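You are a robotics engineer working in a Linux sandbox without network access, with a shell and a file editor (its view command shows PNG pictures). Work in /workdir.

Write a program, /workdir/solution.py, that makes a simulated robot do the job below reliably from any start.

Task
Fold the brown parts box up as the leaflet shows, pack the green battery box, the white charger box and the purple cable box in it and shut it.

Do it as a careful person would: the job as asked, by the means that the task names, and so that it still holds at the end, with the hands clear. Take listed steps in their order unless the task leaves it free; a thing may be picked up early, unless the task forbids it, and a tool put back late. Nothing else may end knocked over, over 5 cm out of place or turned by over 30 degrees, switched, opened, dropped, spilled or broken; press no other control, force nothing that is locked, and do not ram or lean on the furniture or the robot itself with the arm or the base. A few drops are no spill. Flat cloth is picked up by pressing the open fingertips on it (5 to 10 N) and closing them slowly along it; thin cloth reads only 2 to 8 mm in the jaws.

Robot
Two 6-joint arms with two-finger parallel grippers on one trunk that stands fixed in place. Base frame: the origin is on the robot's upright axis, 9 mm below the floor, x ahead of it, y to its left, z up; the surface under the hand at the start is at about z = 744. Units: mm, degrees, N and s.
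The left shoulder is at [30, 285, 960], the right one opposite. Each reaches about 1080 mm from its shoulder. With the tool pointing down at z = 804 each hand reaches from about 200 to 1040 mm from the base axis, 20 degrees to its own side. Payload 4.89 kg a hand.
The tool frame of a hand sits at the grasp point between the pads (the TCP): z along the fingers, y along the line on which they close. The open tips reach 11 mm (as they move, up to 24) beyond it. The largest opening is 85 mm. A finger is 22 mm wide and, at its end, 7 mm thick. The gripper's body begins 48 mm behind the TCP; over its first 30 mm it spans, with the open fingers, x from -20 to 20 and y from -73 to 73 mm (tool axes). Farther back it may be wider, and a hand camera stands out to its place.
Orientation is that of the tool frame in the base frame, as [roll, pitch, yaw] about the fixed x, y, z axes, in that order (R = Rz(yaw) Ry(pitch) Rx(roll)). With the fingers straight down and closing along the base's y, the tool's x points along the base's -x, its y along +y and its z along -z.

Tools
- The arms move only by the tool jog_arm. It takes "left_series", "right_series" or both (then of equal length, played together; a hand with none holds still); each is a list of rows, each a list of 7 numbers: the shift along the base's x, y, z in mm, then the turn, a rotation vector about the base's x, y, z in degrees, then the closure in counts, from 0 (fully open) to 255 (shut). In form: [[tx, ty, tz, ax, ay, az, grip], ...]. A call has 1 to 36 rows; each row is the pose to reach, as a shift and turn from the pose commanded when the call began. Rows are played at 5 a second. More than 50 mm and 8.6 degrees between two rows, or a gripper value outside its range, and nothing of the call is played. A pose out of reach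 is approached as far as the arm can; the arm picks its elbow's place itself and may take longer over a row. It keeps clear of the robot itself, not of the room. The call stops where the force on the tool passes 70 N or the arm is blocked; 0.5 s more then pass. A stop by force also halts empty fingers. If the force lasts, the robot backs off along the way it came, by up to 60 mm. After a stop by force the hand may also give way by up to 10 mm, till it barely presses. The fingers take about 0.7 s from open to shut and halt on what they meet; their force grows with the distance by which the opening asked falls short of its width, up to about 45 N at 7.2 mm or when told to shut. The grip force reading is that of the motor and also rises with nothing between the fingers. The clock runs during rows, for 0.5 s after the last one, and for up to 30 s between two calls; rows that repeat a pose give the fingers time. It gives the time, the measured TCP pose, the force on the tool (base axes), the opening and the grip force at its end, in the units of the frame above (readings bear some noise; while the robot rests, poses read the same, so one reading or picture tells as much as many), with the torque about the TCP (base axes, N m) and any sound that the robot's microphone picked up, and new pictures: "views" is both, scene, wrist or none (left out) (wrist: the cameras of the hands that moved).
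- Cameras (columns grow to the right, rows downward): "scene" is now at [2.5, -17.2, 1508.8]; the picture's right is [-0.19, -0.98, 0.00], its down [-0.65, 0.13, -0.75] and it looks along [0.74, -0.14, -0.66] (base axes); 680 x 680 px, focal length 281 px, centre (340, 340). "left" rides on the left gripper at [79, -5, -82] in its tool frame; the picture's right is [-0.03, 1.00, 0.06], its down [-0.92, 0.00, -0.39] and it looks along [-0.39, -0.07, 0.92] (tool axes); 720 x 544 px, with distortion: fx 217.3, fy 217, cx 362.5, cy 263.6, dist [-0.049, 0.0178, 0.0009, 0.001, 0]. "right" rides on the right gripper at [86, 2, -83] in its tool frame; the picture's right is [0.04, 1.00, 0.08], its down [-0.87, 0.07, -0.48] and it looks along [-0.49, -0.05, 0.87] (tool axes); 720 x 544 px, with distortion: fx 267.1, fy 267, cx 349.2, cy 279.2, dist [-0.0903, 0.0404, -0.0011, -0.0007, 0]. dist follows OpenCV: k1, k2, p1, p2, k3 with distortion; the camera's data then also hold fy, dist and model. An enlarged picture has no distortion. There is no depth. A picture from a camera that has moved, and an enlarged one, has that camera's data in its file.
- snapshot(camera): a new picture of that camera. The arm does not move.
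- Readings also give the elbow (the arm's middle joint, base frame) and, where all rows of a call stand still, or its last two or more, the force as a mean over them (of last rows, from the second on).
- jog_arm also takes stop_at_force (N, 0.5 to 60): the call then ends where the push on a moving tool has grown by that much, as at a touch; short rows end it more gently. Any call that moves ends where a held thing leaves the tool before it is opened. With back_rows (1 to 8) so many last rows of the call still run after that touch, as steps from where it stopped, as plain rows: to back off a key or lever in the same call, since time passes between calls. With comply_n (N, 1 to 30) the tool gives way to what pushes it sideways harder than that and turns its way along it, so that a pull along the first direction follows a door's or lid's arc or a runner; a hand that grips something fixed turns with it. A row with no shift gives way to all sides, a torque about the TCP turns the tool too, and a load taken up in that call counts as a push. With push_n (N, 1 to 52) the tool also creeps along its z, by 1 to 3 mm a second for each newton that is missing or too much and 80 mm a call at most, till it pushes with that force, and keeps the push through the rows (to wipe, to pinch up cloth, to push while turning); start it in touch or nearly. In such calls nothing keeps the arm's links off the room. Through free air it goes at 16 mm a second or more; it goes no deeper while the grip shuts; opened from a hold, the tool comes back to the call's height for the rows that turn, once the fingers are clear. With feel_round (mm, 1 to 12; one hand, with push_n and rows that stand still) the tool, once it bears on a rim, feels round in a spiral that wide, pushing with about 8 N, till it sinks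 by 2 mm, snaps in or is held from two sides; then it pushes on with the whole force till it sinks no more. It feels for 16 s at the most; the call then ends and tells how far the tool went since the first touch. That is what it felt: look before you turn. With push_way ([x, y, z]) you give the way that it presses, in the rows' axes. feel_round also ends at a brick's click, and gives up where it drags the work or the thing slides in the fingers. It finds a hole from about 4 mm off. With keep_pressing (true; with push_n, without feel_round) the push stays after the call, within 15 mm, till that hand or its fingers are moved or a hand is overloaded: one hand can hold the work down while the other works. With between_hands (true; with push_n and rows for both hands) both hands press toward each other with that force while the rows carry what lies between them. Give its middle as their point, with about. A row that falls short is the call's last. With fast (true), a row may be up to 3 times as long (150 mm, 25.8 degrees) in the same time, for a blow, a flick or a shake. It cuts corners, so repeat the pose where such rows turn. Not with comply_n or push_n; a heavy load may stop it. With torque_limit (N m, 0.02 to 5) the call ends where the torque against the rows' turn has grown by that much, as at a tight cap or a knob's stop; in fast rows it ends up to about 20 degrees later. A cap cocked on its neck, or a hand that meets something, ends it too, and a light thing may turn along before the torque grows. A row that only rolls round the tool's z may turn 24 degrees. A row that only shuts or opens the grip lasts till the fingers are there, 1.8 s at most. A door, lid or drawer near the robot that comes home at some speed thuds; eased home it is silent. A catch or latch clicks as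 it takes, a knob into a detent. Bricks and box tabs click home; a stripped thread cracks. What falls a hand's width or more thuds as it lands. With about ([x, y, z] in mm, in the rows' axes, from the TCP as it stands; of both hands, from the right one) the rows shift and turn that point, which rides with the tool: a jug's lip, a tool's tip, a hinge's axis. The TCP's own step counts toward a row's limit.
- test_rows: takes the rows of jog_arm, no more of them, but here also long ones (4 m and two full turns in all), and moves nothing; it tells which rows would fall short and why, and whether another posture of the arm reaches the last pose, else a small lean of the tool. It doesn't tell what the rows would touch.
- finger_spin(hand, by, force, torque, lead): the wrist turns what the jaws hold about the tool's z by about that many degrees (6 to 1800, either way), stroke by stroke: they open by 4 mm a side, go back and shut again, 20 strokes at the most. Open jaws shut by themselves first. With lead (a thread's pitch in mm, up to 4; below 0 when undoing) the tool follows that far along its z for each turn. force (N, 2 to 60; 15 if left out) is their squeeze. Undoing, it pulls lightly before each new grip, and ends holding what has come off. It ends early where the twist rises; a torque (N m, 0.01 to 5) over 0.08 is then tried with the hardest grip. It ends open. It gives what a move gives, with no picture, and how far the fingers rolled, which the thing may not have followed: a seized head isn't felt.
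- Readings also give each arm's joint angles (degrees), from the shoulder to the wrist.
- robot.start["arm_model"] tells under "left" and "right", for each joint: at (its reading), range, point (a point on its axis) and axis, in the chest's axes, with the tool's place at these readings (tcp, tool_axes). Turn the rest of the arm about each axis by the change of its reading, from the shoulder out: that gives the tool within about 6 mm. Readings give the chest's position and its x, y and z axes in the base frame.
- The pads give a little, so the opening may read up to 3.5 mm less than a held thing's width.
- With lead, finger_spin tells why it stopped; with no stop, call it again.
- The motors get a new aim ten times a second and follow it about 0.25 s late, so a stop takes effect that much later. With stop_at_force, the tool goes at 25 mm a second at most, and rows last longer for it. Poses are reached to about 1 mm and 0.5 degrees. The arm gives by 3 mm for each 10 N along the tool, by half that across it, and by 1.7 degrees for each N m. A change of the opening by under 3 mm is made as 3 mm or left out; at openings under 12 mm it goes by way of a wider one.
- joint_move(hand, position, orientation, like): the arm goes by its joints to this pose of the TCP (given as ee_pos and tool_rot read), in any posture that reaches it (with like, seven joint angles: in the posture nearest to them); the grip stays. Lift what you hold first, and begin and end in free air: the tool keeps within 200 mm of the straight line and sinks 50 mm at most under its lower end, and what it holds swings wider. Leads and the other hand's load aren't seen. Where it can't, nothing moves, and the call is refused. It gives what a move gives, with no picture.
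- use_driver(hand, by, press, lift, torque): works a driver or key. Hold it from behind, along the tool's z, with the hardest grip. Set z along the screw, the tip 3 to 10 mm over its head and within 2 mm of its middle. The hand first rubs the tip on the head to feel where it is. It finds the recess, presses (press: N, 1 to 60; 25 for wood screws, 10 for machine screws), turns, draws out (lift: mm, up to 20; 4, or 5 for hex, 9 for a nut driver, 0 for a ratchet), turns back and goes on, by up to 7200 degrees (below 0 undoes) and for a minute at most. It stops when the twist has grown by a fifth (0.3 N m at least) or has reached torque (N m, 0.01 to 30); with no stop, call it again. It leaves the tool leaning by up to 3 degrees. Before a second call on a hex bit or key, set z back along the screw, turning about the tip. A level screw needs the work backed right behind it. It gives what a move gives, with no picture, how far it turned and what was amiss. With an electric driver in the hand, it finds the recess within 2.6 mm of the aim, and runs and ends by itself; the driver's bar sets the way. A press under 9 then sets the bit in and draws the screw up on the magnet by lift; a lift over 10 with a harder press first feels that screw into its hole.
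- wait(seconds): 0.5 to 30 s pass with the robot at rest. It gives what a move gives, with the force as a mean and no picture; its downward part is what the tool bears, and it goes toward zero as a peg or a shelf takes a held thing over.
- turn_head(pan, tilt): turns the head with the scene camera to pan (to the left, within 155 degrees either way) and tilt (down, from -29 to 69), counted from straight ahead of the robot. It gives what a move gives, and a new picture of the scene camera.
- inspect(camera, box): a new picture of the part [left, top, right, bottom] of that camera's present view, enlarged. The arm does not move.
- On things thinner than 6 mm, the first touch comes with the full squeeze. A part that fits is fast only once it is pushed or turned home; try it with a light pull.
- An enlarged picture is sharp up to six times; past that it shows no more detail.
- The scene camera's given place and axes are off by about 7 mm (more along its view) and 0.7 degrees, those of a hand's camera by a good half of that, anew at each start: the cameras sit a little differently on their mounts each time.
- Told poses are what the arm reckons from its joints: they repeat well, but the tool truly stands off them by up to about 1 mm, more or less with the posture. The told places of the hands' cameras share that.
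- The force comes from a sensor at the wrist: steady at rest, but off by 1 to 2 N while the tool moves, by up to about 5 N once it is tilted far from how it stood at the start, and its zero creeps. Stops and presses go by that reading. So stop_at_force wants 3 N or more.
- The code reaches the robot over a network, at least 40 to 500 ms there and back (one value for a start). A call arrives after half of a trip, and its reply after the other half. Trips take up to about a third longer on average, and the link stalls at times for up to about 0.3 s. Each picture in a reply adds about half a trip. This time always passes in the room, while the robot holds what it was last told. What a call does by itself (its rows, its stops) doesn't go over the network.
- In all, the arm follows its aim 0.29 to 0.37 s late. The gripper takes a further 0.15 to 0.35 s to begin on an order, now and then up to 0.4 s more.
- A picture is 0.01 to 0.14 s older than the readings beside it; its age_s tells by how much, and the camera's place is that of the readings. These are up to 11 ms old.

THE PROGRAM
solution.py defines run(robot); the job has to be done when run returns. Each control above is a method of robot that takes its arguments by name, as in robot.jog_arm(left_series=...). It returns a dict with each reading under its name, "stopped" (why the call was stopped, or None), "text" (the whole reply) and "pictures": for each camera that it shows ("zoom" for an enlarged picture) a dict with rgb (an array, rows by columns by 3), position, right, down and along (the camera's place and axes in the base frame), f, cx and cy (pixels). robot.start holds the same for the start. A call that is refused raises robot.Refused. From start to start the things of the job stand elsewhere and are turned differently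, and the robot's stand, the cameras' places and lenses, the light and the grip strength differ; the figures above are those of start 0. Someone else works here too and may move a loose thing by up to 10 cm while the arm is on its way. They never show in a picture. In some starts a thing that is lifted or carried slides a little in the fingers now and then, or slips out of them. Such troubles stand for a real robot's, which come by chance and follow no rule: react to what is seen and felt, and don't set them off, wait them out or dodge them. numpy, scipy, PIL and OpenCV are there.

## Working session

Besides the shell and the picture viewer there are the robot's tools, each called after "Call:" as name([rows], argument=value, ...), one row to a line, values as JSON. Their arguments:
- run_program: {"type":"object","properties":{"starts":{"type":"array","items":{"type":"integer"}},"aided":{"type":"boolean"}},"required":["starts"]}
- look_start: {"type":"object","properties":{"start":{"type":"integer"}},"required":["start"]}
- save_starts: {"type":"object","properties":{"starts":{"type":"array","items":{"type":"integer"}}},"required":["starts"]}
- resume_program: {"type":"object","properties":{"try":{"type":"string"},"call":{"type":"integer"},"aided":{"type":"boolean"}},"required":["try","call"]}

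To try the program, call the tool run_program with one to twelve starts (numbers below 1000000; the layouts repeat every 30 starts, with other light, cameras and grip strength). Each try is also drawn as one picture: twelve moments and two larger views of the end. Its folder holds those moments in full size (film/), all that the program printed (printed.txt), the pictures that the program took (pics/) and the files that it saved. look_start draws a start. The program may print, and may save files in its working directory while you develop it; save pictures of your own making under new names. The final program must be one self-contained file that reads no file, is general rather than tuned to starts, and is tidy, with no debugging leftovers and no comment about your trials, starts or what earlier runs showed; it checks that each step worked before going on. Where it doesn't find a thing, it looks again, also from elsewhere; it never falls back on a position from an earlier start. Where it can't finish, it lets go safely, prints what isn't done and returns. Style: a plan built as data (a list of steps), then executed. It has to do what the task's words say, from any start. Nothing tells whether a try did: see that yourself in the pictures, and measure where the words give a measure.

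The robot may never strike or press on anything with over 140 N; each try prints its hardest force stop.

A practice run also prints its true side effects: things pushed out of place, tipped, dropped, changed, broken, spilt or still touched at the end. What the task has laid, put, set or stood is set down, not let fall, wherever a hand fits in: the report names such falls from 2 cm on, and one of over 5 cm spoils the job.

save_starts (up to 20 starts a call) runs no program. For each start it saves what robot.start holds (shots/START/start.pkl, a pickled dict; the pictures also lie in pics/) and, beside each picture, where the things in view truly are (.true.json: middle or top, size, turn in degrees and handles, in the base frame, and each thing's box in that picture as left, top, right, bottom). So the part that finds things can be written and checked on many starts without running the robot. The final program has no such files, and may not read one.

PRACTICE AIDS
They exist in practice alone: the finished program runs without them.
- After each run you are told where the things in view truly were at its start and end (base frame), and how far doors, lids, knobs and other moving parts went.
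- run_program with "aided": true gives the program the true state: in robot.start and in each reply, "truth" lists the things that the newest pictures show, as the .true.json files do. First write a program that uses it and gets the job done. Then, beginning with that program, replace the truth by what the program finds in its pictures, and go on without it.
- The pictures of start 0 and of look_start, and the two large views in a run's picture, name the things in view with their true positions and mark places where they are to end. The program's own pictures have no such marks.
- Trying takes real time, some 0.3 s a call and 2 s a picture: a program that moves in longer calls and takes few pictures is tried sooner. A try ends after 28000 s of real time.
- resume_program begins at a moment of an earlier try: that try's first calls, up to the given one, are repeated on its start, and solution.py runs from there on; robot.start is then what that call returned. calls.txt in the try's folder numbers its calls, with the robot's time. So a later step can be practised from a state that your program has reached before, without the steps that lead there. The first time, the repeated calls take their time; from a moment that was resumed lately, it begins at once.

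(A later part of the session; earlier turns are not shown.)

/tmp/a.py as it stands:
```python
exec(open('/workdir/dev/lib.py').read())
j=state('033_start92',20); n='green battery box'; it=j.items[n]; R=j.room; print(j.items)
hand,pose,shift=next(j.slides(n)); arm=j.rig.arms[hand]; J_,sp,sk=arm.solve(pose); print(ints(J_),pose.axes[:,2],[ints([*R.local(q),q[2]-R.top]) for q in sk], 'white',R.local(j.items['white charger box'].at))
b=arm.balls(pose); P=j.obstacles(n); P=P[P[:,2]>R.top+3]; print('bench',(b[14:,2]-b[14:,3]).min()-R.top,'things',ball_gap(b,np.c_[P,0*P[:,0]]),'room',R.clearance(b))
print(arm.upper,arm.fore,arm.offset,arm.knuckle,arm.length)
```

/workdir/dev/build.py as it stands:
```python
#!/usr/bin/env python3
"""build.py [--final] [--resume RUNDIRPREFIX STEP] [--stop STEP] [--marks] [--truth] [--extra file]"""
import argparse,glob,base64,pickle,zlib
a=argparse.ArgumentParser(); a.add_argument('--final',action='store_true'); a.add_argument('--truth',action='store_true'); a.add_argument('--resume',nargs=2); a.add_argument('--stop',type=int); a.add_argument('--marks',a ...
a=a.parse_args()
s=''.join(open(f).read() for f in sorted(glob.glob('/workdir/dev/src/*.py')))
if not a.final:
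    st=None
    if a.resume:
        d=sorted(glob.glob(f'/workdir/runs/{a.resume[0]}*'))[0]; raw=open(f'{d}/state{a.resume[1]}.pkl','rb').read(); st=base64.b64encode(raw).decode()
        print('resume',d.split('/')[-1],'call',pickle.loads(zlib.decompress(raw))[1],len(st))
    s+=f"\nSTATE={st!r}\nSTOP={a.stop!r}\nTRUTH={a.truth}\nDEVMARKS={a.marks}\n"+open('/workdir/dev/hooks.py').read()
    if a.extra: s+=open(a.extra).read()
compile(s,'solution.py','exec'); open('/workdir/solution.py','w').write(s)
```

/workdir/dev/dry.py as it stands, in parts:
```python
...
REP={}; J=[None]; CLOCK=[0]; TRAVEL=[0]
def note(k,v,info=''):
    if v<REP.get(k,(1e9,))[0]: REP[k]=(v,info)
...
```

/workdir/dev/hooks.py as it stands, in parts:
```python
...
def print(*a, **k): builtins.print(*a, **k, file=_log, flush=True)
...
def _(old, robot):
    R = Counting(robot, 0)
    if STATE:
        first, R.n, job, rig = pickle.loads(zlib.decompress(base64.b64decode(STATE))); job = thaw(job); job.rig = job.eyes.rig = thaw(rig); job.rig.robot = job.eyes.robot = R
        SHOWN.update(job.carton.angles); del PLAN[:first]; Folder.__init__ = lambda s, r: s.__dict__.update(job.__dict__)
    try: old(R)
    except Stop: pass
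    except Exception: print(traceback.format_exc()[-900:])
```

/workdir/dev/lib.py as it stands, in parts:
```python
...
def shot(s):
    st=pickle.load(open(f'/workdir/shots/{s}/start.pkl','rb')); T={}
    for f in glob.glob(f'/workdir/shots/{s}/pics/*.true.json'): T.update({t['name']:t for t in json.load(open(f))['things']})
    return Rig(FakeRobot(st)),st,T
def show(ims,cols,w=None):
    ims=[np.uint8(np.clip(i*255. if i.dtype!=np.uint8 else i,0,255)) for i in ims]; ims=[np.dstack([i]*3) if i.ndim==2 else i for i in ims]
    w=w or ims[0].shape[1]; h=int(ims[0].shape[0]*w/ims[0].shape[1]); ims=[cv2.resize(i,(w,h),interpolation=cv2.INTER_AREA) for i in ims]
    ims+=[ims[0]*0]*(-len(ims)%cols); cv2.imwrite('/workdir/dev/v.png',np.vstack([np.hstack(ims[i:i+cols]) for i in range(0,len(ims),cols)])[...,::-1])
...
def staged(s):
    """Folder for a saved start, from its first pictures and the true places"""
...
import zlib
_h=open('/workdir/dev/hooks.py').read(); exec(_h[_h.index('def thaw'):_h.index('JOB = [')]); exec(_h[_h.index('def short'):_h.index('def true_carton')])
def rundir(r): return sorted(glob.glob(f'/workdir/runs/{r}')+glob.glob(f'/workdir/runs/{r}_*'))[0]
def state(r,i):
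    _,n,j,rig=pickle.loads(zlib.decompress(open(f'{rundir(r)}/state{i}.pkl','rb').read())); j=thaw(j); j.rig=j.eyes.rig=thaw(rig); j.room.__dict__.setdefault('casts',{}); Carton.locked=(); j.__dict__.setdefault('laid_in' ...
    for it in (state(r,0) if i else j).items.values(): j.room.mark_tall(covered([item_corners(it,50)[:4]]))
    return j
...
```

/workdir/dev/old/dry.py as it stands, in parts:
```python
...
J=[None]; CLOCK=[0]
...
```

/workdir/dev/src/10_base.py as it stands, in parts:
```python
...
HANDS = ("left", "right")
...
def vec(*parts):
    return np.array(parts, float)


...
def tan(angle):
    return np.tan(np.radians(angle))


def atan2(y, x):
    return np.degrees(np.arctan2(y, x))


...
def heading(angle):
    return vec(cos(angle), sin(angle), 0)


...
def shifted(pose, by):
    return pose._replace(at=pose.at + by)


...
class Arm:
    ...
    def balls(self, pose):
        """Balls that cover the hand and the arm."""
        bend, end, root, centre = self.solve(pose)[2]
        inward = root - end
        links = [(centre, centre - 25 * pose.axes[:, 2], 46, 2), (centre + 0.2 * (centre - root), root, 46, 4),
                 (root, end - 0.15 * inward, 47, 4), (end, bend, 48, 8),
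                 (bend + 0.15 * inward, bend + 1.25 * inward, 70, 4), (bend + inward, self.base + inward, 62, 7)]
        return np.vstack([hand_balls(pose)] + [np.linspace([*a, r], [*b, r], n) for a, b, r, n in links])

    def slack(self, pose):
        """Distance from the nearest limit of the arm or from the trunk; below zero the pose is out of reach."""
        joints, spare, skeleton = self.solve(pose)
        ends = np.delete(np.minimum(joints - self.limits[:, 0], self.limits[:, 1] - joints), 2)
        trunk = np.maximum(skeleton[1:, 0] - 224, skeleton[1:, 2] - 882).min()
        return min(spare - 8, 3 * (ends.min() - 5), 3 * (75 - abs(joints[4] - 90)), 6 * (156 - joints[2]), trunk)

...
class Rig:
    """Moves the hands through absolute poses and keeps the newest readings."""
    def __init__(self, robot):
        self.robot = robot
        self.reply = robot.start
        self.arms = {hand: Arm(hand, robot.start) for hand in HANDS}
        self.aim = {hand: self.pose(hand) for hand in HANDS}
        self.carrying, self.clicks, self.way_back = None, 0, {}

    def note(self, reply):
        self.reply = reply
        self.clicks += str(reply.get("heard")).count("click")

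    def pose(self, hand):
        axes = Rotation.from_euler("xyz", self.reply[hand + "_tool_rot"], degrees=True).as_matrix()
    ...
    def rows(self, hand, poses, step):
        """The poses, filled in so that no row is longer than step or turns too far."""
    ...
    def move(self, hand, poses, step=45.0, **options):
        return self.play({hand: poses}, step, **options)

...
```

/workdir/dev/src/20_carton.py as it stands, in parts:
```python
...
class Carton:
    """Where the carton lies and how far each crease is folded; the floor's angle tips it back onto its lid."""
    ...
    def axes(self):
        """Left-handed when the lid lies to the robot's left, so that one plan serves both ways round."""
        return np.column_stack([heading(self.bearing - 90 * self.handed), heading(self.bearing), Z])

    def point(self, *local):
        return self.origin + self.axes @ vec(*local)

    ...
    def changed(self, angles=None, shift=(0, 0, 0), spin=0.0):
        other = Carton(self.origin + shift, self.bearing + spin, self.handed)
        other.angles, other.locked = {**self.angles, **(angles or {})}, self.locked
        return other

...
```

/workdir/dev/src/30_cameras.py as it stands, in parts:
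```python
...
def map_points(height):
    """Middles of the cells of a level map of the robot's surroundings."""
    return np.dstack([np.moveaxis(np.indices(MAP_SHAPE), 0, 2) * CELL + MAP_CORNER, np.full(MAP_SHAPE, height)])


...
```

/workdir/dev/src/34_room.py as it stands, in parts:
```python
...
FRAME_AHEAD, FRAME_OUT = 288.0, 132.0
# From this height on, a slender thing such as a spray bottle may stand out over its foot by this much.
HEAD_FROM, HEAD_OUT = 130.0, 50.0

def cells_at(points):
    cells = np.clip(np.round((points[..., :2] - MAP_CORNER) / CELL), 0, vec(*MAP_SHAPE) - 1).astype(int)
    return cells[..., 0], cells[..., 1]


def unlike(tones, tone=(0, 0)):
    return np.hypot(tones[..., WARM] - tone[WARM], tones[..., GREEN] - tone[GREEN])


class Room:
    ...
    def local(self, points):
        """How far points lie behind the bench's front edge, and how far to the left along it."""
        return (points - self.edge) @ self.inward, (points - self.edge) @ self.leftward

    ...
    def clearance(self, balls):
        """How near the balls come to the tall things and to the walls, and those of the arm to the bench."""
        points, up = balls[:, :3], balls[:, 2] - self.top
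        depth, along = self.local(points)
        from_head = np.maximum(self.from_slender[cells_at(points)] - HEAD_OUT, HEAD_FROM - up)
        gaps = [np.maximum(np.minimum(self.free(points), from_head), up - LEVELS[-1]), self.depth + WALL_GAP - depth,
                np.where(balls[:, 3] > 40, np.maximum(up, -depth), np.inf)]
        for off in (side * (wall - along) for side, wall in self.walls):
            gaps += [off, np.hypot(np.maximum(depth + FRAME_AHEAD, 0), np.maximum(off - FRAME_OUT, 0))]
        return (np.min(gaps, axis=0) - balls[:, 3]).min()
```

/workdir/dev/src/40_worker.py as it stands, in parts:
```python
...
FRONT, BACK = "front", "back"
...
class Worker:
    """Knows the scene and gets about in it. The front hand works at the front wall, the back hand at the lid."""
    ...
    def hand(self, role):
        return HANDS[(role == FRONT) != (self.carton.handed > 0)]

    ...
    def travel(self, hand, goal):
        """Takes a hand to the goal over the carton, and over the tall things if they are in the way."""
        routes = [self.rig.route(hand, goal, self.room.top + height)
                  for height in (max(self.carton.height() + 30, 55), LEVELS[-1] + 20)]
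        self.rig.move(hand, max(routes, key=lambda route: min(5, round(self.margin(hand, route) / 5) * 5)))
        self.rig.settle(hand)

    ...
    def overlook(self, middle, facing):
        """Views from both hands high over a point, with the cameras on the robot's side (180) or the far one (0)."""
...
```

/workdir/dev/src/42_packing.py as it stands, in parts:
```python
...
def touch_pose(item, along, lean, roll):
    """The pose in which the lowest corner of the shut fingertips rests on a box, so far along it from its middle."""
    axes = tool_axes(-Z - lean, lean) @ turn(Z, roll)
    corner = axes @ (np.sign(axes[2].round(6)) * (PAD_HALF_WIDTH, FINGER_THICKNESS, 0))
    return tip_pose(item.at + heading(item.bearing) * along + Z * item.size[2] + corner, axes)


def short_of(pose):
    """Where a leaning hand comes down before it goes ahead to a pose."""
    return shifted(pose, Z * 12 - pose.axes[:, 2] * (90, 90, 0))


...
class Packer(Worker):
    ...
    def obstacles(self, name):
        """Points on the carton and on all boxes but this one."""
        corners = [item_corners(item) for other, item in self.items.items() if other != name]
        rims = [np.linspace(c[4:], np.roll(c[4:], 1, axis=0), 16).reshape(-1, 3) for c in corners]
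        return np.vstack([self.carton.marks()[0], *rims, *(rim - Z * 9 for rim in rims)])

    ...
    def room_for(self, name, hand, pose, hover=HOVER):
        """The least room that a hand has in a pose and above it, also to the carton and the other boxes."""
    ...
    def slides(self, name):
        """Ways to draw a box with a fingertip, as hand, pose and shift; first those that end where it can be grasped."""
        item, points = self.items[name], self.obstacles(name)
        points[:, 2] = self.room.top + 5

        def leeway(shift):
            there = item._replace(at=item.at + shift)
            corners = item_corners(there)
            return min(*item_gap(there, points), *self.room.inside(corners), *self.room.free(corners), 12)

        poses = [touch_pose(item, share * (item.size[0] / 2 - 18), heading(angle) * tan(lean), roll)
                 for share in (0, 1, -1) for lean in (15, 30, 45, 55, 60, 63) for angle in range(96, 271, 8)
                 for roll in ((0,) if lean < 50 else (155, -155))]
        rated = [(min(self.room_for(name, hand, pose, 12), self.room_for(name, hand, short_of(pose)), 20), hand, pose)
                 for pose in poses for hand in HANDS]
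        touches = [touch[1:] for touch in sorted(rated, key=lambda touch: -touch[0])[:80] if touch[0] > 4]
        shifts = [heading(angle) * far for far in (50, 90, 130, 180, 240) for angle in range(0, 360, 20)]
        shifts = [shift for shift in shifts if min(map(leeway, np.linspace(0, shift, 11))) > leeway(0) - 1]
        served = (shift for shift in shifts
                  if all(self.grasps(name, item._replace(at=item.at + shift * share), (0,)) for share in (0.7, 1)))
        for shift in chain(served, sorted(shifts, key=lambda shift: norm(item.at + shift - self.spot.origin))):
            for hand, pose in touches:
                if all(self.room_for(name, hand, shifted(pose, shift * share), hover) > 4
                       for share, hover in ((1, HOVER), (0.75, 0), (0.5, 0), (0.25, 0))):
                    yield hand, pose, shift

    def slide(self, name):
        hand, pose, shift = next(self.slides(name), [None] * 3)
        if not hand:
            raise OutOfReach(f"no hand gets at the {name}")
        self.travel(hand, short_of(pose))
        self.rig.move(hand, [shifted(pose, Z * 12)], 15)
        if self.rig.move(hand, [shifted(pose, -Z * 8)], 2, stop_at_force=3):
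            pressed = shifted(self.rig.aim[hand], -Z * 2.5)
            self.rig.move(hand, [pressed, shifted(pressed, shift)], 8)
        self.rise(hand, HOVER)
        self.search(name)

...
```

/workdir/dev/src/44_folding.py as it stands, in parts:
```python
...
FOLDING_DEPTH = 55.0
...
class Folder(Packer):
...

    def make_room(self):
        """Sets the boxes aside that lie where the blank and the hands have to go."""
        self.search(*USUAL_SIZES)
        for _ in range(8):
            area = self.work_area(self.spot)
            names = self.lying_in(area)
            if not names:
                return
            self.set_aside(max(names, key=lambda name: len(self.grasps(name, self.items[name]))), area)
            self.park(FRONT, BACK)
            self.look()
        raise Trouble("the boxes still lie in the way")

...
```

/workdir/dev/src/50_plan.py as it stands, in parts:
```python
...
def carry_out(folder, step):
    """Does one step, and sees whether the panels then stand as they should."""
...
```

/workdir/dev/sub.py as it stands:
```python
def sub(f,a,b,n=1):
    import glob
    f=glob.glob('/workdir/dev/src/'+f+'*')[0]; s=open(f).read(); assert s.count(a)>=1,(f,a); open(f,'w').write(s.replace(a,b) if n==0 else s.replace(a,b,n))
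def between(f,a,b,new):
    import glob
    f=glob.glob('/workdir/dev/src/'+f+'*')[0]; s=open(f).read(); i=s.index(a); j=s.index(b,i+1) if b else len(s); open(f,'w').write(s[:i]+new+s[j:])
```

```bash
cd /workdir && cat > /tmp/e.py <<'E'
exec(open('/workdir/dev/sub.py').read())
sub('10','''        inward = root - end
        links = [(centre, centre - 25 * pose.axes[:, 2], 46, 2), (centre + 0.2 * (centre - root), root, 46, 4),
''','''        inward, knuckle = root - end, centre - root
        links = [(centre, centre - 25 * pose.axes[:, 2], 46, 2), (centre + 0.2 * knuckle, root - 0.25 * knuckle, 46, 5),
''')
sub('10','''self.carrying, self.clicks, self.way_back = None, 0, {}''','''self.carrying, self.clicks, self.knocks, self.way_back = None, 0, 0, {}''')
sub('10','''        self.clicks += str(reply.get("heard")).count("click")
''','''        self.clicks += str(reply.get("heard")).count("click")
        self.knocks += "leant on" in reply["text"]
''')
sub('34','HEAD_FROM, HEAD_OUT = 130.0, 50.0','HEAD_FROM, HEAD_OUT = 150.0, 50.0')
sub('34','from_head = np.maximum(self.from_slender[cells_at(points)] - HEAD_OUT, HEAD_FROM - up)','from_head = from_corner(self.from_slender[cells_at(points)] - HEAD_OUT, HEAD_FROM - up)')
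sub('34','np.hypot(np.maximum(depth + FRAME_AHEAD, 0), np.maximum(off - FRAME_OUT, 0))','from_corner(depth + FRAME_AHEAD, off - FRAME_OUT)')
sub('34','np.maximum(up, -depth), np.inf)','from_corner(up, -depth), np.inf)')
sub('34','''def unlike(''','''def from_corner(one, other):
    """Distance from a quarter plane, given the distances beyond its two sides."""
    return np.hypot(np.maximum(one, 0), np.maximum(other, 0))


def unlike(''')
sub('42','(15, 30, 45, 55, 60, 63)','(15, 30, 45, 52, 55, 57)')
sub('42','''        item, points = self.items[name], self.obstacles(name)
''','''        item, points, needed = self.items[name], self.obstacles(name), 4 + 5 * self.rig.knocks
''')
sub('42','if touch[0] > 4]','if touch[0] > needed]')
sub('42','shift * share), hover) > 4','shift * share), hover) > needed')
sub('42','''        if self.rig.move(hand, [shifted(pose, -Z * 8)], 2, stop_at_force=3):''','''        if self.rig.move(hand, [shifted(pose, -Z * 8)], 2, stop_at_force=3) and self.rig.knocks == knocks:''')
sub('42','''        self.travel(hand, short_of(pose))
''','''        knocks = self.rig.knocks
        self.travel(hand, short_of(pose))
''')
s=open('/workdir/dev/lib.py').read().replace("j.__dict__.setdefault('laid_in',set())","j.__dict__.setdefault('laid_in',set()); j.rig.__dict__.setdefault('knocks',0)"); open('/workdir/dev/lib.py','w').write(s)
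s=open('/workdir/dev/hooks.py').read().replace("job.rig.robot = job.eyes.robot = R","job.rig.robot = job.eyes.robot = R; job.rig.__dict__.setdefault('knocks', 0)"); open('/workdir/dev/hooks.py','w').write(s)
E
python3 /tmp/e.py; python3 /tmp/a.py | tail -3; (python3 dev/dry.py 0 033_start92 031_start32 032_start62 032_start39 032_start41 > /tmp/o1 & python3 dev/dry.py 0 029_start55 033_start51 033_start48 031_start53 031_start58 033_start59 > /tmp/o2; wait); cat /tmp/o1 /tmp/o2; echo; cat dev/src/36_goods.py | sed -n 20,101p
```

```text
{'green battery box': Item(at=array([1076.7, -462.1,  741.4]), bearing=np.float64(39.96695644370252), size=array([99.2, 42.9, 17. ])), 'purple cable box': Item(at=array([938.3, 333.3, 741.4]), bearing=np.float64(1.4675221665330107), size=array([84.7, 32.7, 18. ])), 'white charger box': Item(at=array([ 833.2, -313.8,  741.4]), bearing=np.float64(93.88188234945488), size=array([48.2, 43.2, 24. ]))}

 033_start92  spot 686,148 p [21] TROUBLE no hand green battery box [24] TROUBLE no hand green battery box
 031_start32  spot 687,149 p Sg
 032_start62  spot 685,160 p [7] B slack -3 [21] TROUBLE no hand green battery box [24] TROUBLE no hand green battery box
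 032_start39  spot 660,116 g Sg Sg
 032_start41  spot 678,17 p Sw
 029_start55  spot 670,125 pw Sp
 033_start51  spot 669,-145 
 033_start48  spot 651,146 g
 031_start53  spot 626,66 g
 031_start58  spot 624,75 g [10] F slack -1
 033_start59  spot 644,97 pw


def has_colour(name, tones, room, shade):
    warmth = tones[..., WARM] / room.card[WARM]
    if name.startswith("green"):
        return (tones[..., GREEN] > 0.2) & (warmth < 0.5)
    if name.startswith("purple"):
        return (tones[..., GREEN] < -0.12) & (np.abs(warmth) < 0.5)
    return (np.abs(warmth - 0.39) < 0.23) & (np.abs(tones[..., GREEN]) < 0.12) & (tones[..., LIGHT] > -shade)


def shows(name, views, room, item):
    """Whether a view has the box's colour all over the place where its top should be."""
    a, b, c, d = item_corners(item, -6)[4:]
    top = np.linspace(np.linspace(a, b, 12), np.linspace(d, c, 12), 12)
    return any(np.mean(has_colour(name, tones, room, DEEP_SHADE) & clear) > 0.55
               for tones, clear in (view.tones_at(top) for view in views))


def solid(patch, per_mm):
    """A patch of colour without its print and without specks and thin lines."""
    gaps = ndimage.label(~patch)[0]
    patch = patch | (np.bincount(gaps.ravel())[gaps] < (40 * per_mm) ** 2)
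    return closed(opened(patch, max(3, 2 * int(1.5 * per_mm) + 1)), 2 * int(4 * per_mm) + 1)


def spot_item(name, views, room, others, near, shade):
    """Likely places of a box, as patches of its colour and about its size; the best comes first."""
    size = vec(*USUAL_SIZES[name])
    points = map_points(room.top + size[2] - 3)
    maps = [view.tones_at(points) for view in views]
    seen = sum(clear for _, clear in maps)
    votes = sum(clear * cv2.medianBlur(np.uint8(has_colour(name, tones, room, shade)), 5) for tones, clear in maps)
    share = np.float32(votes / np.maximum(seen, 1)) * ~covered(item_corners(other, 3)[:4] for other in others)
    score = (cv2.GaussianBlur(share, (0, 0), size[0] / 16) - cv2.blur(share, (31, 31)))
    score *= (room.inside(points) > 8) * (room.from_tall > 15)
    if near is not None:
        score *= np.linalg.norm(points - near, axis=-1) < 170
    places = []
    while len(places) < 10 and score.max() > 0.12:
        best = points[np.unravel_index(score.argmax(), MAP_SHAPE)]
        places.append(Item(vec(*best[:2], room.top), 0.0, size))
        score[np.linalg.norm(points - best, axis=-1) < 70] = 0
    return places


def measure_item(name, view, room, others, guess, shade):
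    """The box whose outline fits the patch of colour at the guessed place, or None."""
    middle = view.pixels(guess.at + Z * guess.size[2])
    per_mm = view.focal[0] / max((guess.at - view.at) @ view.axes[:, 2], 50)
    patch = np.uint8(has_colour(name, view.tones, room, shade))
    for other in others:
        cv2.fillConvexPoly(patch, cv2.convexHull(np.int32(view.pixels(item_corners(other)).clip(-9e3, 9e3))), 0)
    parts, count = ndimage.label(solid(patch > 0, per_mm) & (view.clear > 0.5))
    near = np.hypot(*(np.indices(parts.shape) - middle[::-1, None, None])) < 22 * per_mm
    tally = np.bincount(parts[near], minlength=count + 2)[1:]
    if tally.max() < 150 * per_mm ** 2:
        return None
    hull = cv2.convexHull(np.argwhere(parts == tally.argmax() + 1)[:, ::-1].astype(np.int32))[:, 0].astype(float)
    outward = hull - hull.mean(0)
    if not view.sample(hull + 3 * outward / np.hypot(*outward.T).clip(1)[:, None])[1].all():
        return None
    ways = np.array([heading(a)[:2] for a in range(0, 360, 6)]).T
    box = lambda v: Item(vec(v[0], v[1], guess.at[2]), v[2], vec(v[3], v[4], guess.size[2]))
    misses = lambda v: ((view.pixels(item_corners(box(v))) @ ways).max(0) - (hull @ ways).max(0) - 0.5) / per_mm
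    fit = min((optimize.least_squares(misses, [*guess.at[:2], angle, *guess.size[:2]], loss="soft_l1", max_nfev=30)
               for angle in range(0, 180, 30)), key=lambda f: f.cost)
    x, y, angle, *sides = fit.x
    item = box((x, y, angle + 90 * (sides[1] > sides[0]), max(sides), min(sides)))
    fits = np.abs(item.size / USUAL_SIZES[name] - 1).max() < 0.22 and np.std(fit.fun) < 1 + 1 / per_mm
    return item if fits else None


def find_item(name, views, room, others, near=None):
    """A box, measured in the sharpest view that shows all of it, or None."""
    for shade in (LIGHT_SHADE, DEEP_SHADE) if name.startswith("white") else (0,):
        for guess in spot_item(name, views, room, others, near, shade):
            for view in sorted(views, key=lambda v: norm(v.at - guess.at) ** 2 / v.focal[0] / (v.at[2] - room.top)):
                item = measure_item(name, view, room, others, guess, shade)
                if item:
                    return item
    return NoneTraceback (most recent call last):
  File "/tmp/a.py", line 3, in <module>
    hand,pose,shift=next(j.slides(n)); arm=j.rig.arms[hand]; J_,sp,sk=arm.solve(pose); print(ints(J_),pose.axes[:,2],[ints([*R.local(q),q[2]-R.top]) for q in sk], 'white',R.local(j.items['white charger box'].at))
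                    ~~~~^^^^^^^^^^^^^
StopIteration
```

```bash
cd /workdir; cat > /tmp/a.py <<'E'
exec(open('/workdir/dev/lib.py').read())
j=state('033_start92',20); n='green battery box'; it=j.items[n]; R=j.room; arm=j.rig.arms['right']; del j.items['white charger box']
for al in (0,31):
  for lean in (52,55,57):
    out=[]
    for angle in range(148,173,4):
        p=touch_pose(it,al,heading(angle)*tan(lean),155); b=arm.balls(shifted(p,Z*12)); g=[R.clearance(x[None]) for x in b]
        out.append(f"{min(g):3.0f}#{np.argmin(g)}/{j.room_for(n,'right',short_of(p)):3.0f}")
    print(al,lean,' | '.join(out))
P=map_points(R.top)[R.from_slender==0]; print(np.array(R.local(P)).min(1),np.array(R.local(P)).max(1))
P=np.array(R.local(map_points(R.top)[(R.heights>60)])).T; Q=P[P[:,1]<-400]; print(Q.min(0),Q.max(0)); Q=P[P[:,1]>-400]; print(Q.min(0),Q.max(0))
E
python3 /tmp/a.py
```

```text
0 52 -26#29/ -1 | -25#29/ -1 | -24#29/  9 | -23#29/ 11 | -22#29/  5 | -20#29/ -5 | -19#27/-11
0 55 -17#28/ -1 | -15#28/  1 | -10#29/ 11 |  -9#29/ 10 |  -7#29/  1 |  -6#29/ -7 | -12#18/-16
0 57 -14#28/ -1 | -11#28/  2 |  -6#29/ 12 |  -1#28/  8 |   2#29/ -2 |   0#16/ -8 | -12#16/-19
31 52 -26#29/ -1 | -28#28/ -1 | -35#28/ -9 | -32#28/ -4 | -28#29/  1 | -26#29/  4 | -22#29/ 10
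31 55 -19#28/ -1 | -28#28/ -1 | -31#28/ -4 | -28#28/  1 | -24#29/  8 | -22#29/ 12 | -18#29/ 14
31 57 -15#28/ -1 | -23#28/ -1 | -26#28/  2 | -23#28/  5 | -21#28/ 12 | -18#29/ 17 | -14#29/ 12
[ 177.3 -532.1] [ 228.  -472.9]
[ 177.3 -532.1] [ 228.  -472.9]
[ 449.8 -314.2] [679.2 169.3]
```

```bash
cd /workdir && sed -i 's/HEAD_FROM, HEAD_OUT = 150.0, 50.0/HEAD_FROM, HEAD_OUT = 165.0, 50.0/' dev/src/34_room.py && sed -i 's/for angle in range(96, 271, 8)/for angle in range(96, 271, 4)/; s/(15, 30, 45, 52, 55, 57)/(15, 30, 45, 54, 57)/' dev/src/42_packing.py && time python3 dev/dry.py 0 033_start92 031_start32 032_start62; echo; python3 dev/build.py --resume 033_start92 20
```

```text
 033_start92  spot 686,148 p Sg
 031_start32  spot 687,149 p Sg
 032_start62  spot 685,160 p [7] B slack -3 Sg
resume 033_start92 call 297 40668
real	0m25.034s
user	0m24.790s
sys	0m0.088s
```

Call:
resume_program(try="033_start92", call=297, aided=true)

```text
start 92: the program ran to its end; ended at 766 s after 130 calls; force stops 0; side effects: none; picture: runs/034_start92/film.png
truly, at the start (base frame, mm): brown parts box middle [820.0, 93.0, 744.0], turned 153.0 degrees; green battery box middle [1077.0, -462.0, 750.0], turned 130.0 degrees; brown parts box inside top [820.0, 92.0, 745.0], turned 153.0 degrees; white charger box middle [832.0, -312.0, 755.0], turned 4.0 degrees; purple cable box middle [915.0, 361.0, 752.0], turned 51.0 degrees; brown parts box lid flap middle [682.0, -179.0, 744.0], turned to 0.0 degrees (shut 90.0, open 0.0); brown parts box lid middle [727.0, -92.0, 744.0], turned to -0.0 degrees (shut 90.0, open 0.0); brown parts box left lid wing middle [830.0, -148.0, 744.0], turned to 0.0 degrees (shut 90.0, open 0.0); alcohol spray bottle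 middle [877.0, -532.0, 846.0], turned 162.0 degrees; brown parts box right lid wing middle [620.0, -42.0, 744.0], turned to 0.0 degrees (shut 90.0, open 0.0); brown parts box right side middle [707.0, 151.0, 744.0], turned to 0.0 degrees (shut 90.0, open 0.0); brown parts box right front ear middle [755.0, 246.0, 744.0], turned to -0.0 degrees (shut 90.0, open 0.0); brown parts box right back ear middle [660.0, 57.0, 744.0], turned to 0.0 degrees (shut 90.0, open 0.0); brown parts box back wall middle [773.0, -1.0, 744.0], turned to -0.0 degrees (shut 90.0, open 0.0); brown parts box left back ear middle [886.0, -57.0, 744.0], turned to 0.0 degrees (shut 90.0, open 0.0); brown parts box front wall middle [868.0, 188.0, 744.0], turned to -0.0 degrees (shut 90.0, open 0.0)
truly, at the end (base frame, mm): brown parts box wall top middle [745.0, 286.0, 796.0], turned to 89.7 degrees (shut 90.0, open 0.0); brown parts box front wall middle [745.0, 289.0, 770.0], turned to 89.5 degrees (shut 90.0, open 0.0); brown parts box inner wall middle [745.0, 284.0, 770.0], turned to 89.5 degrees (shut 90.0, open 0.0); brown parts box lid flap middle [746.0, 280.0, 771.0], turned to 86.6 degrees (shut 90.0, open 0.0); brown parts box right lid wing middle [657.0, 196.0, 774.0], turned to 90.2 degrees (shut 90.0, open 0.0); brown parts box right side middle [653.0, 198.0, 770.0], turned to 89.6 degrees (shut 90.0, open 0.0); brown parts box lid middle [754.0, 204.0, 794.0], turned to 93.3 degrees (shut 90.0, open 0.0); brown parts box right back ear middle [690.0, 124.0, 769.0], turned to 89.5 degrees (shut 90.0, open 0.0); brown parts box back wall middle [763.0, 129.0, 770.0], turned to 87.8 degrees (shut 90.0, open 0.0); brown parts box left side middle [854.0, 221.0, 770.0], turned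 to 89.4 degrees (shut 90.0, open 0.0)
truly, parts that move: brown parts box lid flap turns from 90 (shut) to 0 (open) degrees: 0 at the start, 0 to 99.6 on the way, 86.6 at the end; brown parts box lid turns from 90 (shut) to 0 (open) degrees: -0 at the start, -1.9 to 93.3 on the way, 93.3 at the end; brown parts box left lid wing turns from 90 (shut) to 0 (open) degrees: 0 at the start, 0 to 171 on the way, 90.6 at the end; brown parts box right lid wing turns from 90 (shut) to 0 (open) degrees: 0 at the start, 0 to 169.3 on the way, 90.2 at the end; brown parts box right side turns from 90 (shut) to 0 (open) degrees: 0 at the start, 0 to 146.3 on the way, 89.6 at the end; brown parts box right front ear turns from 90 (shut) to 0 (open) degrees: -0 at the start, -18.1 to 141.3 on the way, 89.6 at the end; brown parts box right back ear turns from 90 (shut) to 0 (open) degrees: 0 at the start, -18.1 to 172 on the way, 89.5 at the end; brown parts box back wall turns from 90 (shut) to 0 (open) degrees: -0 at the start, -0.1 to 90.5 on the way, 87.8 at the end
```

```bash
cd /workdir && cat runs/034*/log.txt | cut -c1-150
```

```text
  look 300 a86 err 2,2,0 flap=51
  slide 300 green 
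  item 310 green  NONE
  item 315 green  moved -122,207
  pick 325 green  right 180 0 w47.3 ask44.8 got47.2 16.3N
  pick 343 green  right -180 -12 w47.6 ask42.0 got47.2 21.4N
[21 pack 355 t640] 
  pick 364 white  right 270 0 w48.6 ask43.0 got47.5 17.9N
[22 pack 376 t675] 
  item 381 purple err -1,-1,0,-4,1
  pick 384 purple left 0 0 w36.6 ask34.1 got36.4 6.4N
  look 396 a88 mv -1,-4,1 err 1,2,0
[23 pack 396 t704] 
[24 check_contents 405 t704] 
  look 427 a92 mv 0,-11,1 err 2,2,-1 bw=88 lid=93 flap=87 nbe=90
[25 shut 427 t765] 
The carton is folded, packed and shut.
```

```bash
cd /workdir; python3 dev/build.py >/dev/null; cat dev/window.py; cat > /tmp/a.py <<'E'
exec(open('/workdir/dev/lib.py').read())
for s in (26,12):
    j=staged(s); R=j.room; c=j.carton
    print(s,'inward',atan2(R.inward[1],R.inward[0]),'robot',R.local(vec(0,0,0)),'ends',R.ends,'walls',R.walls,'depth',R.depth,'blank',R.local(c.origin),c.bearing,c.handed)
    print({h:R.local(j.rig.arms[h].base) for h in HANDS},{n[0]:R.local(i.at) for n,i in j.items.items()})
print(j.rig.arms['left'].limits, j.rig.arms['left'].shoulder)
st=shot(26)[1]; show([st['pictures']['scene']['rgb'][100:600]],1)
E
python3 /tmp/a.py | sed 's/np.float64//g; s/\(\.[0-9]\)[0-9]*/\1/g'
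```

```text
"""window.py S...: least room and slack of the plan's poses against the spot's place along the edge"""
import sys; ARGS=sys.argv[1:]; sys.argv=['x','0']
exec(open('/workdir/dev/dry.py').read())
POSES=[]; STEP=[0]
def play(rig,paths,step=45.,**o):
    j=J[0]
    for h,p in paths.items():
        R=rig.rows(h,p,step); rig.aim[h]=R[-1]; s=j.spot
        for q in (R if not TRAVEL[0] else R[-3:]): POSES.append((STEP[0],FRONT if h==j.hand(FRONT) else BACK,s.local(q.at),s.axes.T@q.axes[:,2],s.axes.T@q.axes[:,0],q.opening))
Rig.play=play
J[0]=None; j=staged(0); J[0]=j; j.room.from_tall[:]=500; j.choose_spot(); j.carton=j.spot.changed()
for i,step in list(enumerate(PLAN))[5:]:
    if step.skill.__name__ in('pack','check_contents'): continue
    STEP[0]=i; j.rig.clicks=2
    if i==18: j.carton=j.carton.changed(shift=j.carton.way(5,0,0),spin=3*j.carton.handed)
    carry_out(j,step)
KEEP=[]
for p in POSES:
    if not any(q[:2]==p[:2] and norm(q[2]-p[2])+230*norm(q[3]-p[3])<22 for q in KEEP): KEEP.append(p)
print(len(KEEP),'poses')
for s in map(int,ARGS):
    J[0]=None; j=staged(s); J[0]=j; j.room.from_tall[:]=500
    try: j.choose_spot()
    except Trouble: pass
    print(s,'edge %.0f'%-j.room.local(vec(0,0,0))[0],end=': ')
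    for off in eval(os.environ.get('OFFS','(-30,0,30,60,90)')):
        sp=j.spot.changed(shift=j.room.leftward*off); R=[]
        for i,role,at,z,x,o in KEEP:
            p=Pose(sp.point(*at),tool_axes(sp.way(*z),sp.way(*x)),o); arm=j.rig.arms[j.hand(role)]
            R.append((j.room.clearance(arm.balls(p)),arm.slack(p),f'{role[0]}{i}'+('@'+ints(sp.local(tip_of(p))))*('V' in os.environ)))
        a=min(R); b=min(R,key=lambda r:r[1]); print(f'{off:+d}: r{a[0]:.0f}{a[2]} s{b[1]:.0f}{b[2]}',end=' | ')
    print()
26 inward 38.1 robot ((-599.6), (95.2)) ends [-529.7  655. ] walls [(-1, (-544.6))] depth 695.6 blank ((161.6), (125.1)) -33.0 1
{'left': ((-292.7), (388.3)), 'right': ((-811.9), (-271.9))} {'g': ((291.3), (-363.5)), 'p': ((249.7), (358.5)), 'w': ((82.3), (-187.7))}
12 inward -2.2 robot ((-574.0), (181.9)) ends [-695.5  505.8] walls [(-1, (-710.4))] depth 698.6 blank ((151.5), (-145.4)) 210.0 1
{'left': ((-531.0), (603.9)), 'right': ((-497.6), (-235.3))} {'g': ((137.0), (-561.3)), 'p': ((239.1), (-537.2)), 'w': ((302.2), (340.9))}
[[-170.  170.]
 [ -95.  112.]
 [   2.  164.]
 [ -66.  273.]
 [-170.  170.]
 [-175.  175.]] [ 59.8 420.  959.9]
```

View /workdir/dev/v.png

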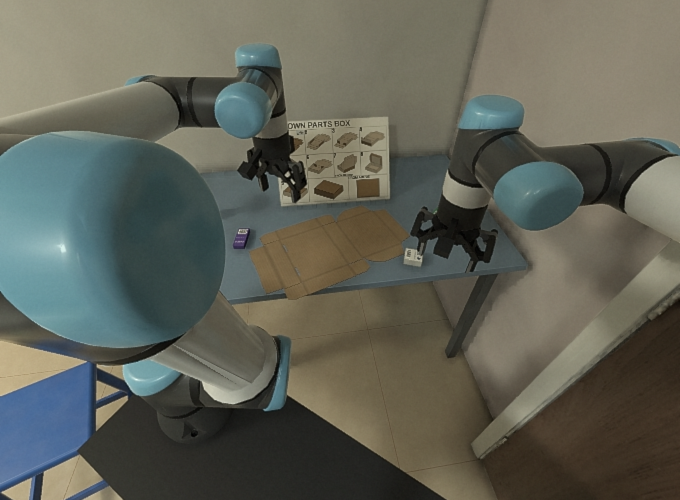

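```bash
cd /workdir
cat > dev/table.py <<'E'
"""table.py S|RUN: least slack/room of each step's poses (no parks) against the spot's place along the edge"""
import sys; ARGS=sys.argv[1:]; sys.argv=['x','0']
exec(open('/workdir/dev/dry.py').read())
def play(rig,paths,step=45.,**o):
    j=J[0]
    for h,p in paths.items():
        R=rig.rows(h,p,step); rig.aim[h]=R[-1]; role='F' if h==j.hand(FRONT) else 'B'
        for q in (R[::2]+R[-1:] if not TRAVEL[0] else R[-1:]): note(role+'s',rig.arms[h].slack(q)); note(role+'r',j.room.clearance(rig.arms[h].balls(q)))
Rig.play=play; Worker.park=lambda *a:None; T={}; AS=eval(os.environ.get('AS','range(-150,251,50)')); STEPS=eval(os.environ.get('STEPS','PLAN[5:]'))
for a in AS:
    J[0]=None; j=staged(int(ARGS[0])) if ARGS[0].isdigit() else state(ARGS[0],0); J[0]=j; R=j.room
    if ARGS[0].isdigit(): R.from_tall[:]=500; R.from_slender[:]=500
    j.spot=Carton(R.point(FOLDING_DEPTH,a),atan2(R.inward[1],R.inward[0])-90*j.carton.handed,j.carton.handed); j.carton=j.spot.changed()
    for step in STEPS:
        if step.skill.__name__ in('pack','check_contents','make_room','choose_spot','drag'): continue
        j.rig.clicks=2; REP.clear(); j.held=None; carry_out(j,step); k=min(REP,key=lambda k:REP[k][0]); T.setdefault(step.title[-22:],[]).append(f'{k}{REP[k][0]:.0f}' if REP[k][0]<25 else '.')
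print(' '*22,*(f'{a:>6}' for a in AS))
for k,v in T.items(): print(f'{k:22}',*(f'{x:>6}' for x in v))
E
python3 dev/table.py 26; sed -n '/^class Carton/,$p' dev/src/20_carton.py
```

```text
                         -150   -100    -50      0     50    100    150    200    250
 the far side's crease  Br-22   Br20      .      .      .      .   Bs14  Bs-12  Bs-16
fold the near side up   Br-22   Br20      .      .      .      .   Fs12   Bs-8  Bs-13
fold the far side up   Bs-134 Bs-132 Bs-133 Bs-136 Bs-142 Bs-150 Bs-161 Bs-173 Bs-188
 the near front ear in  Br-22    Br9      .    Fs1  Fs-30  Fs-53  Fs-67  Fs-70  Fs-64
n the far front ear in  Br-22    Br9      .      .      .      .      .      .   Bs11
e inner wall's creases    Fs5  Fs-26  Fs-60 Fs-434 Fs-436 Fs-317 Fs-255 Fs-190 Fs-160
fold the front wall up  Br-20  Fs-16  Fs-55 Fs-127 Fs-443 Fs-319 Fs-225 Fs-179 Fs-161
ner wall over the ears  Bs-66  Bs-65  Bs-67  Bs-72  Bs-80  Bs-90 Bs-102 Bs-117 Bs-134
press its tabs home         .      .      .      .      .      .      .      .      .
n the near back ear in  Br-41   Br-8      .      .      .      .      .   Fs11    Bs1
rn the far back ear in  Bs-52  Bs-49  Bs-50  Bs-52  Bs-58  Bs-65  Bs-76  Bs-89 Bs-104
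fold the back wall up   Br-48  Br-47  Br-13      .      .      .   Bs19  Bs-10  Bs-39
fold the far wing      Br-195 Bs-179 Bs-166 Bs-156 Bs-148 Bs-143 Bs-140 Bs-139 Bs-142
fold the flap          Br-126  Br-85  Br-51  Br-48  Br-48  Br-39    Br2      .      .
fold the near wing      Br-70  Br-68  Br-48  Br-48  Br-36    Br5      .      .      .
he carton on the bench Br-122  Br-80  Br-48  Br-48  Br-35   Br-2    Bs2   Bs-1  Bs-20
 wings and flap inside Br-232 Br-188 Br-144 Br-100  Br-56  Br-47  Bs-40  Bs-53  Bs-69
class Carton:
    """Where the carton lies and how far each crease is folded; the floor's angle tips it back onto its lid."""

    def __init__(self, origin, bearing, handed):
        self.origin, self.bearing, self.handed = np.array(origin, float), bearing, handed
        self.angles = dict.fromkeys(PANELS, 0.0)
        self.locked = ()

    @property
    def axes(self):
        """Left-handed when the lid lies to the robot's left, so that one plan serves both ways round."""
        return np.column_stack([heading(self.bearing - 90 * self.handed), heading(self.bearing), Z])

    def point(self, *local):
        return self.origin + self.axes @ vec(*local)

    def way(self, *local):
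        return self.axes @ vec(*local)

    def local(self, points):
        return (points - self.origin) @ self.axes

    def leaning(self, near, lidward, camera=(1, 0, 0)):
        """Tool axes with the wrist leaning toward the robot and toward the lid by these angles."""
        return tool_axes(-self.way(tan(near), tan(lidward), 1), self.way(*camera))

    def apart(self, other):
        """About how far the ends of two cartons lie from each other."""
        return norm(other.origin - self.origin) + 3.5 * abs(wrap(other.bearing - self.bearing))

    def changed(self, angles=None, shift=(0, 0, 0), spin=0.0):
        other = Carton(self.origin + shift, self.bearing + spin, self.handed)
        other.angles, other.locked = {**self.angles, **(angles or {})}, self.locked
        return other

    def placing(self, name, parent=None):
        """Axes and shift that take a panel from the flat blank to where it is now."""
        panel = PANELS[name]
        axes, shift = parent or (self.placing(panel.parent) if panel.parent else (self.axes, self.origin))
        fold = turn(cross(panel.outward, Z), self.angles[name])
        return axes @ fold, shift + axes @ (panel.crease - fold @ panel.crease)

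    def on(self, name, x, y):
        """Where the blank's point (x, y) of that panel is now."""
        axes, shift = self.placing(name)
        return shift + axes @ vec(x, y, CARD / 2)

    def outline(self, name):
        axes, shift = self.placing(name)
        return PANELS[name].outline @ axes.T + shift

    def marks(self):
        """Where the edge marks are now, and the points 1 mm farther along their edges."""
        placed = {}
        for name, panel in PANELS.items():
            placed[name] = self.placing(name, placed.get(panel.parent))
        axes, shifts = map(np.array, zip(*placed.values()))
        return np.einsum("nij,nkj->kni", axes[MARK_OWNERS], MARKS) + shifts[MARK_OWNERS]

    def height(self):
        return self.marks()[0][:, 2].max() - self.origin[2]

    def hides(self, points, eye):
        """Which points lie behind a panel, seen from the eye."""
        hidden = np.zeros(len(points), bool)
        for name, panel in PANELS.items():
            axes, shift = self.placing(name)
            spots, top = ((p - shift) @ axes - Z * CARD / 2 for p in (points, eye))
            behind = spots[:, 2] * np.sign(top[2]) < -1
            share = spots[behind, 2:] / (spots[behind, 2:] - top[2])
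            hidden[behind] |= within(spots[behind] + (top - spots[behind]) * share, panel.outline) > 0.5
        return hidden
```

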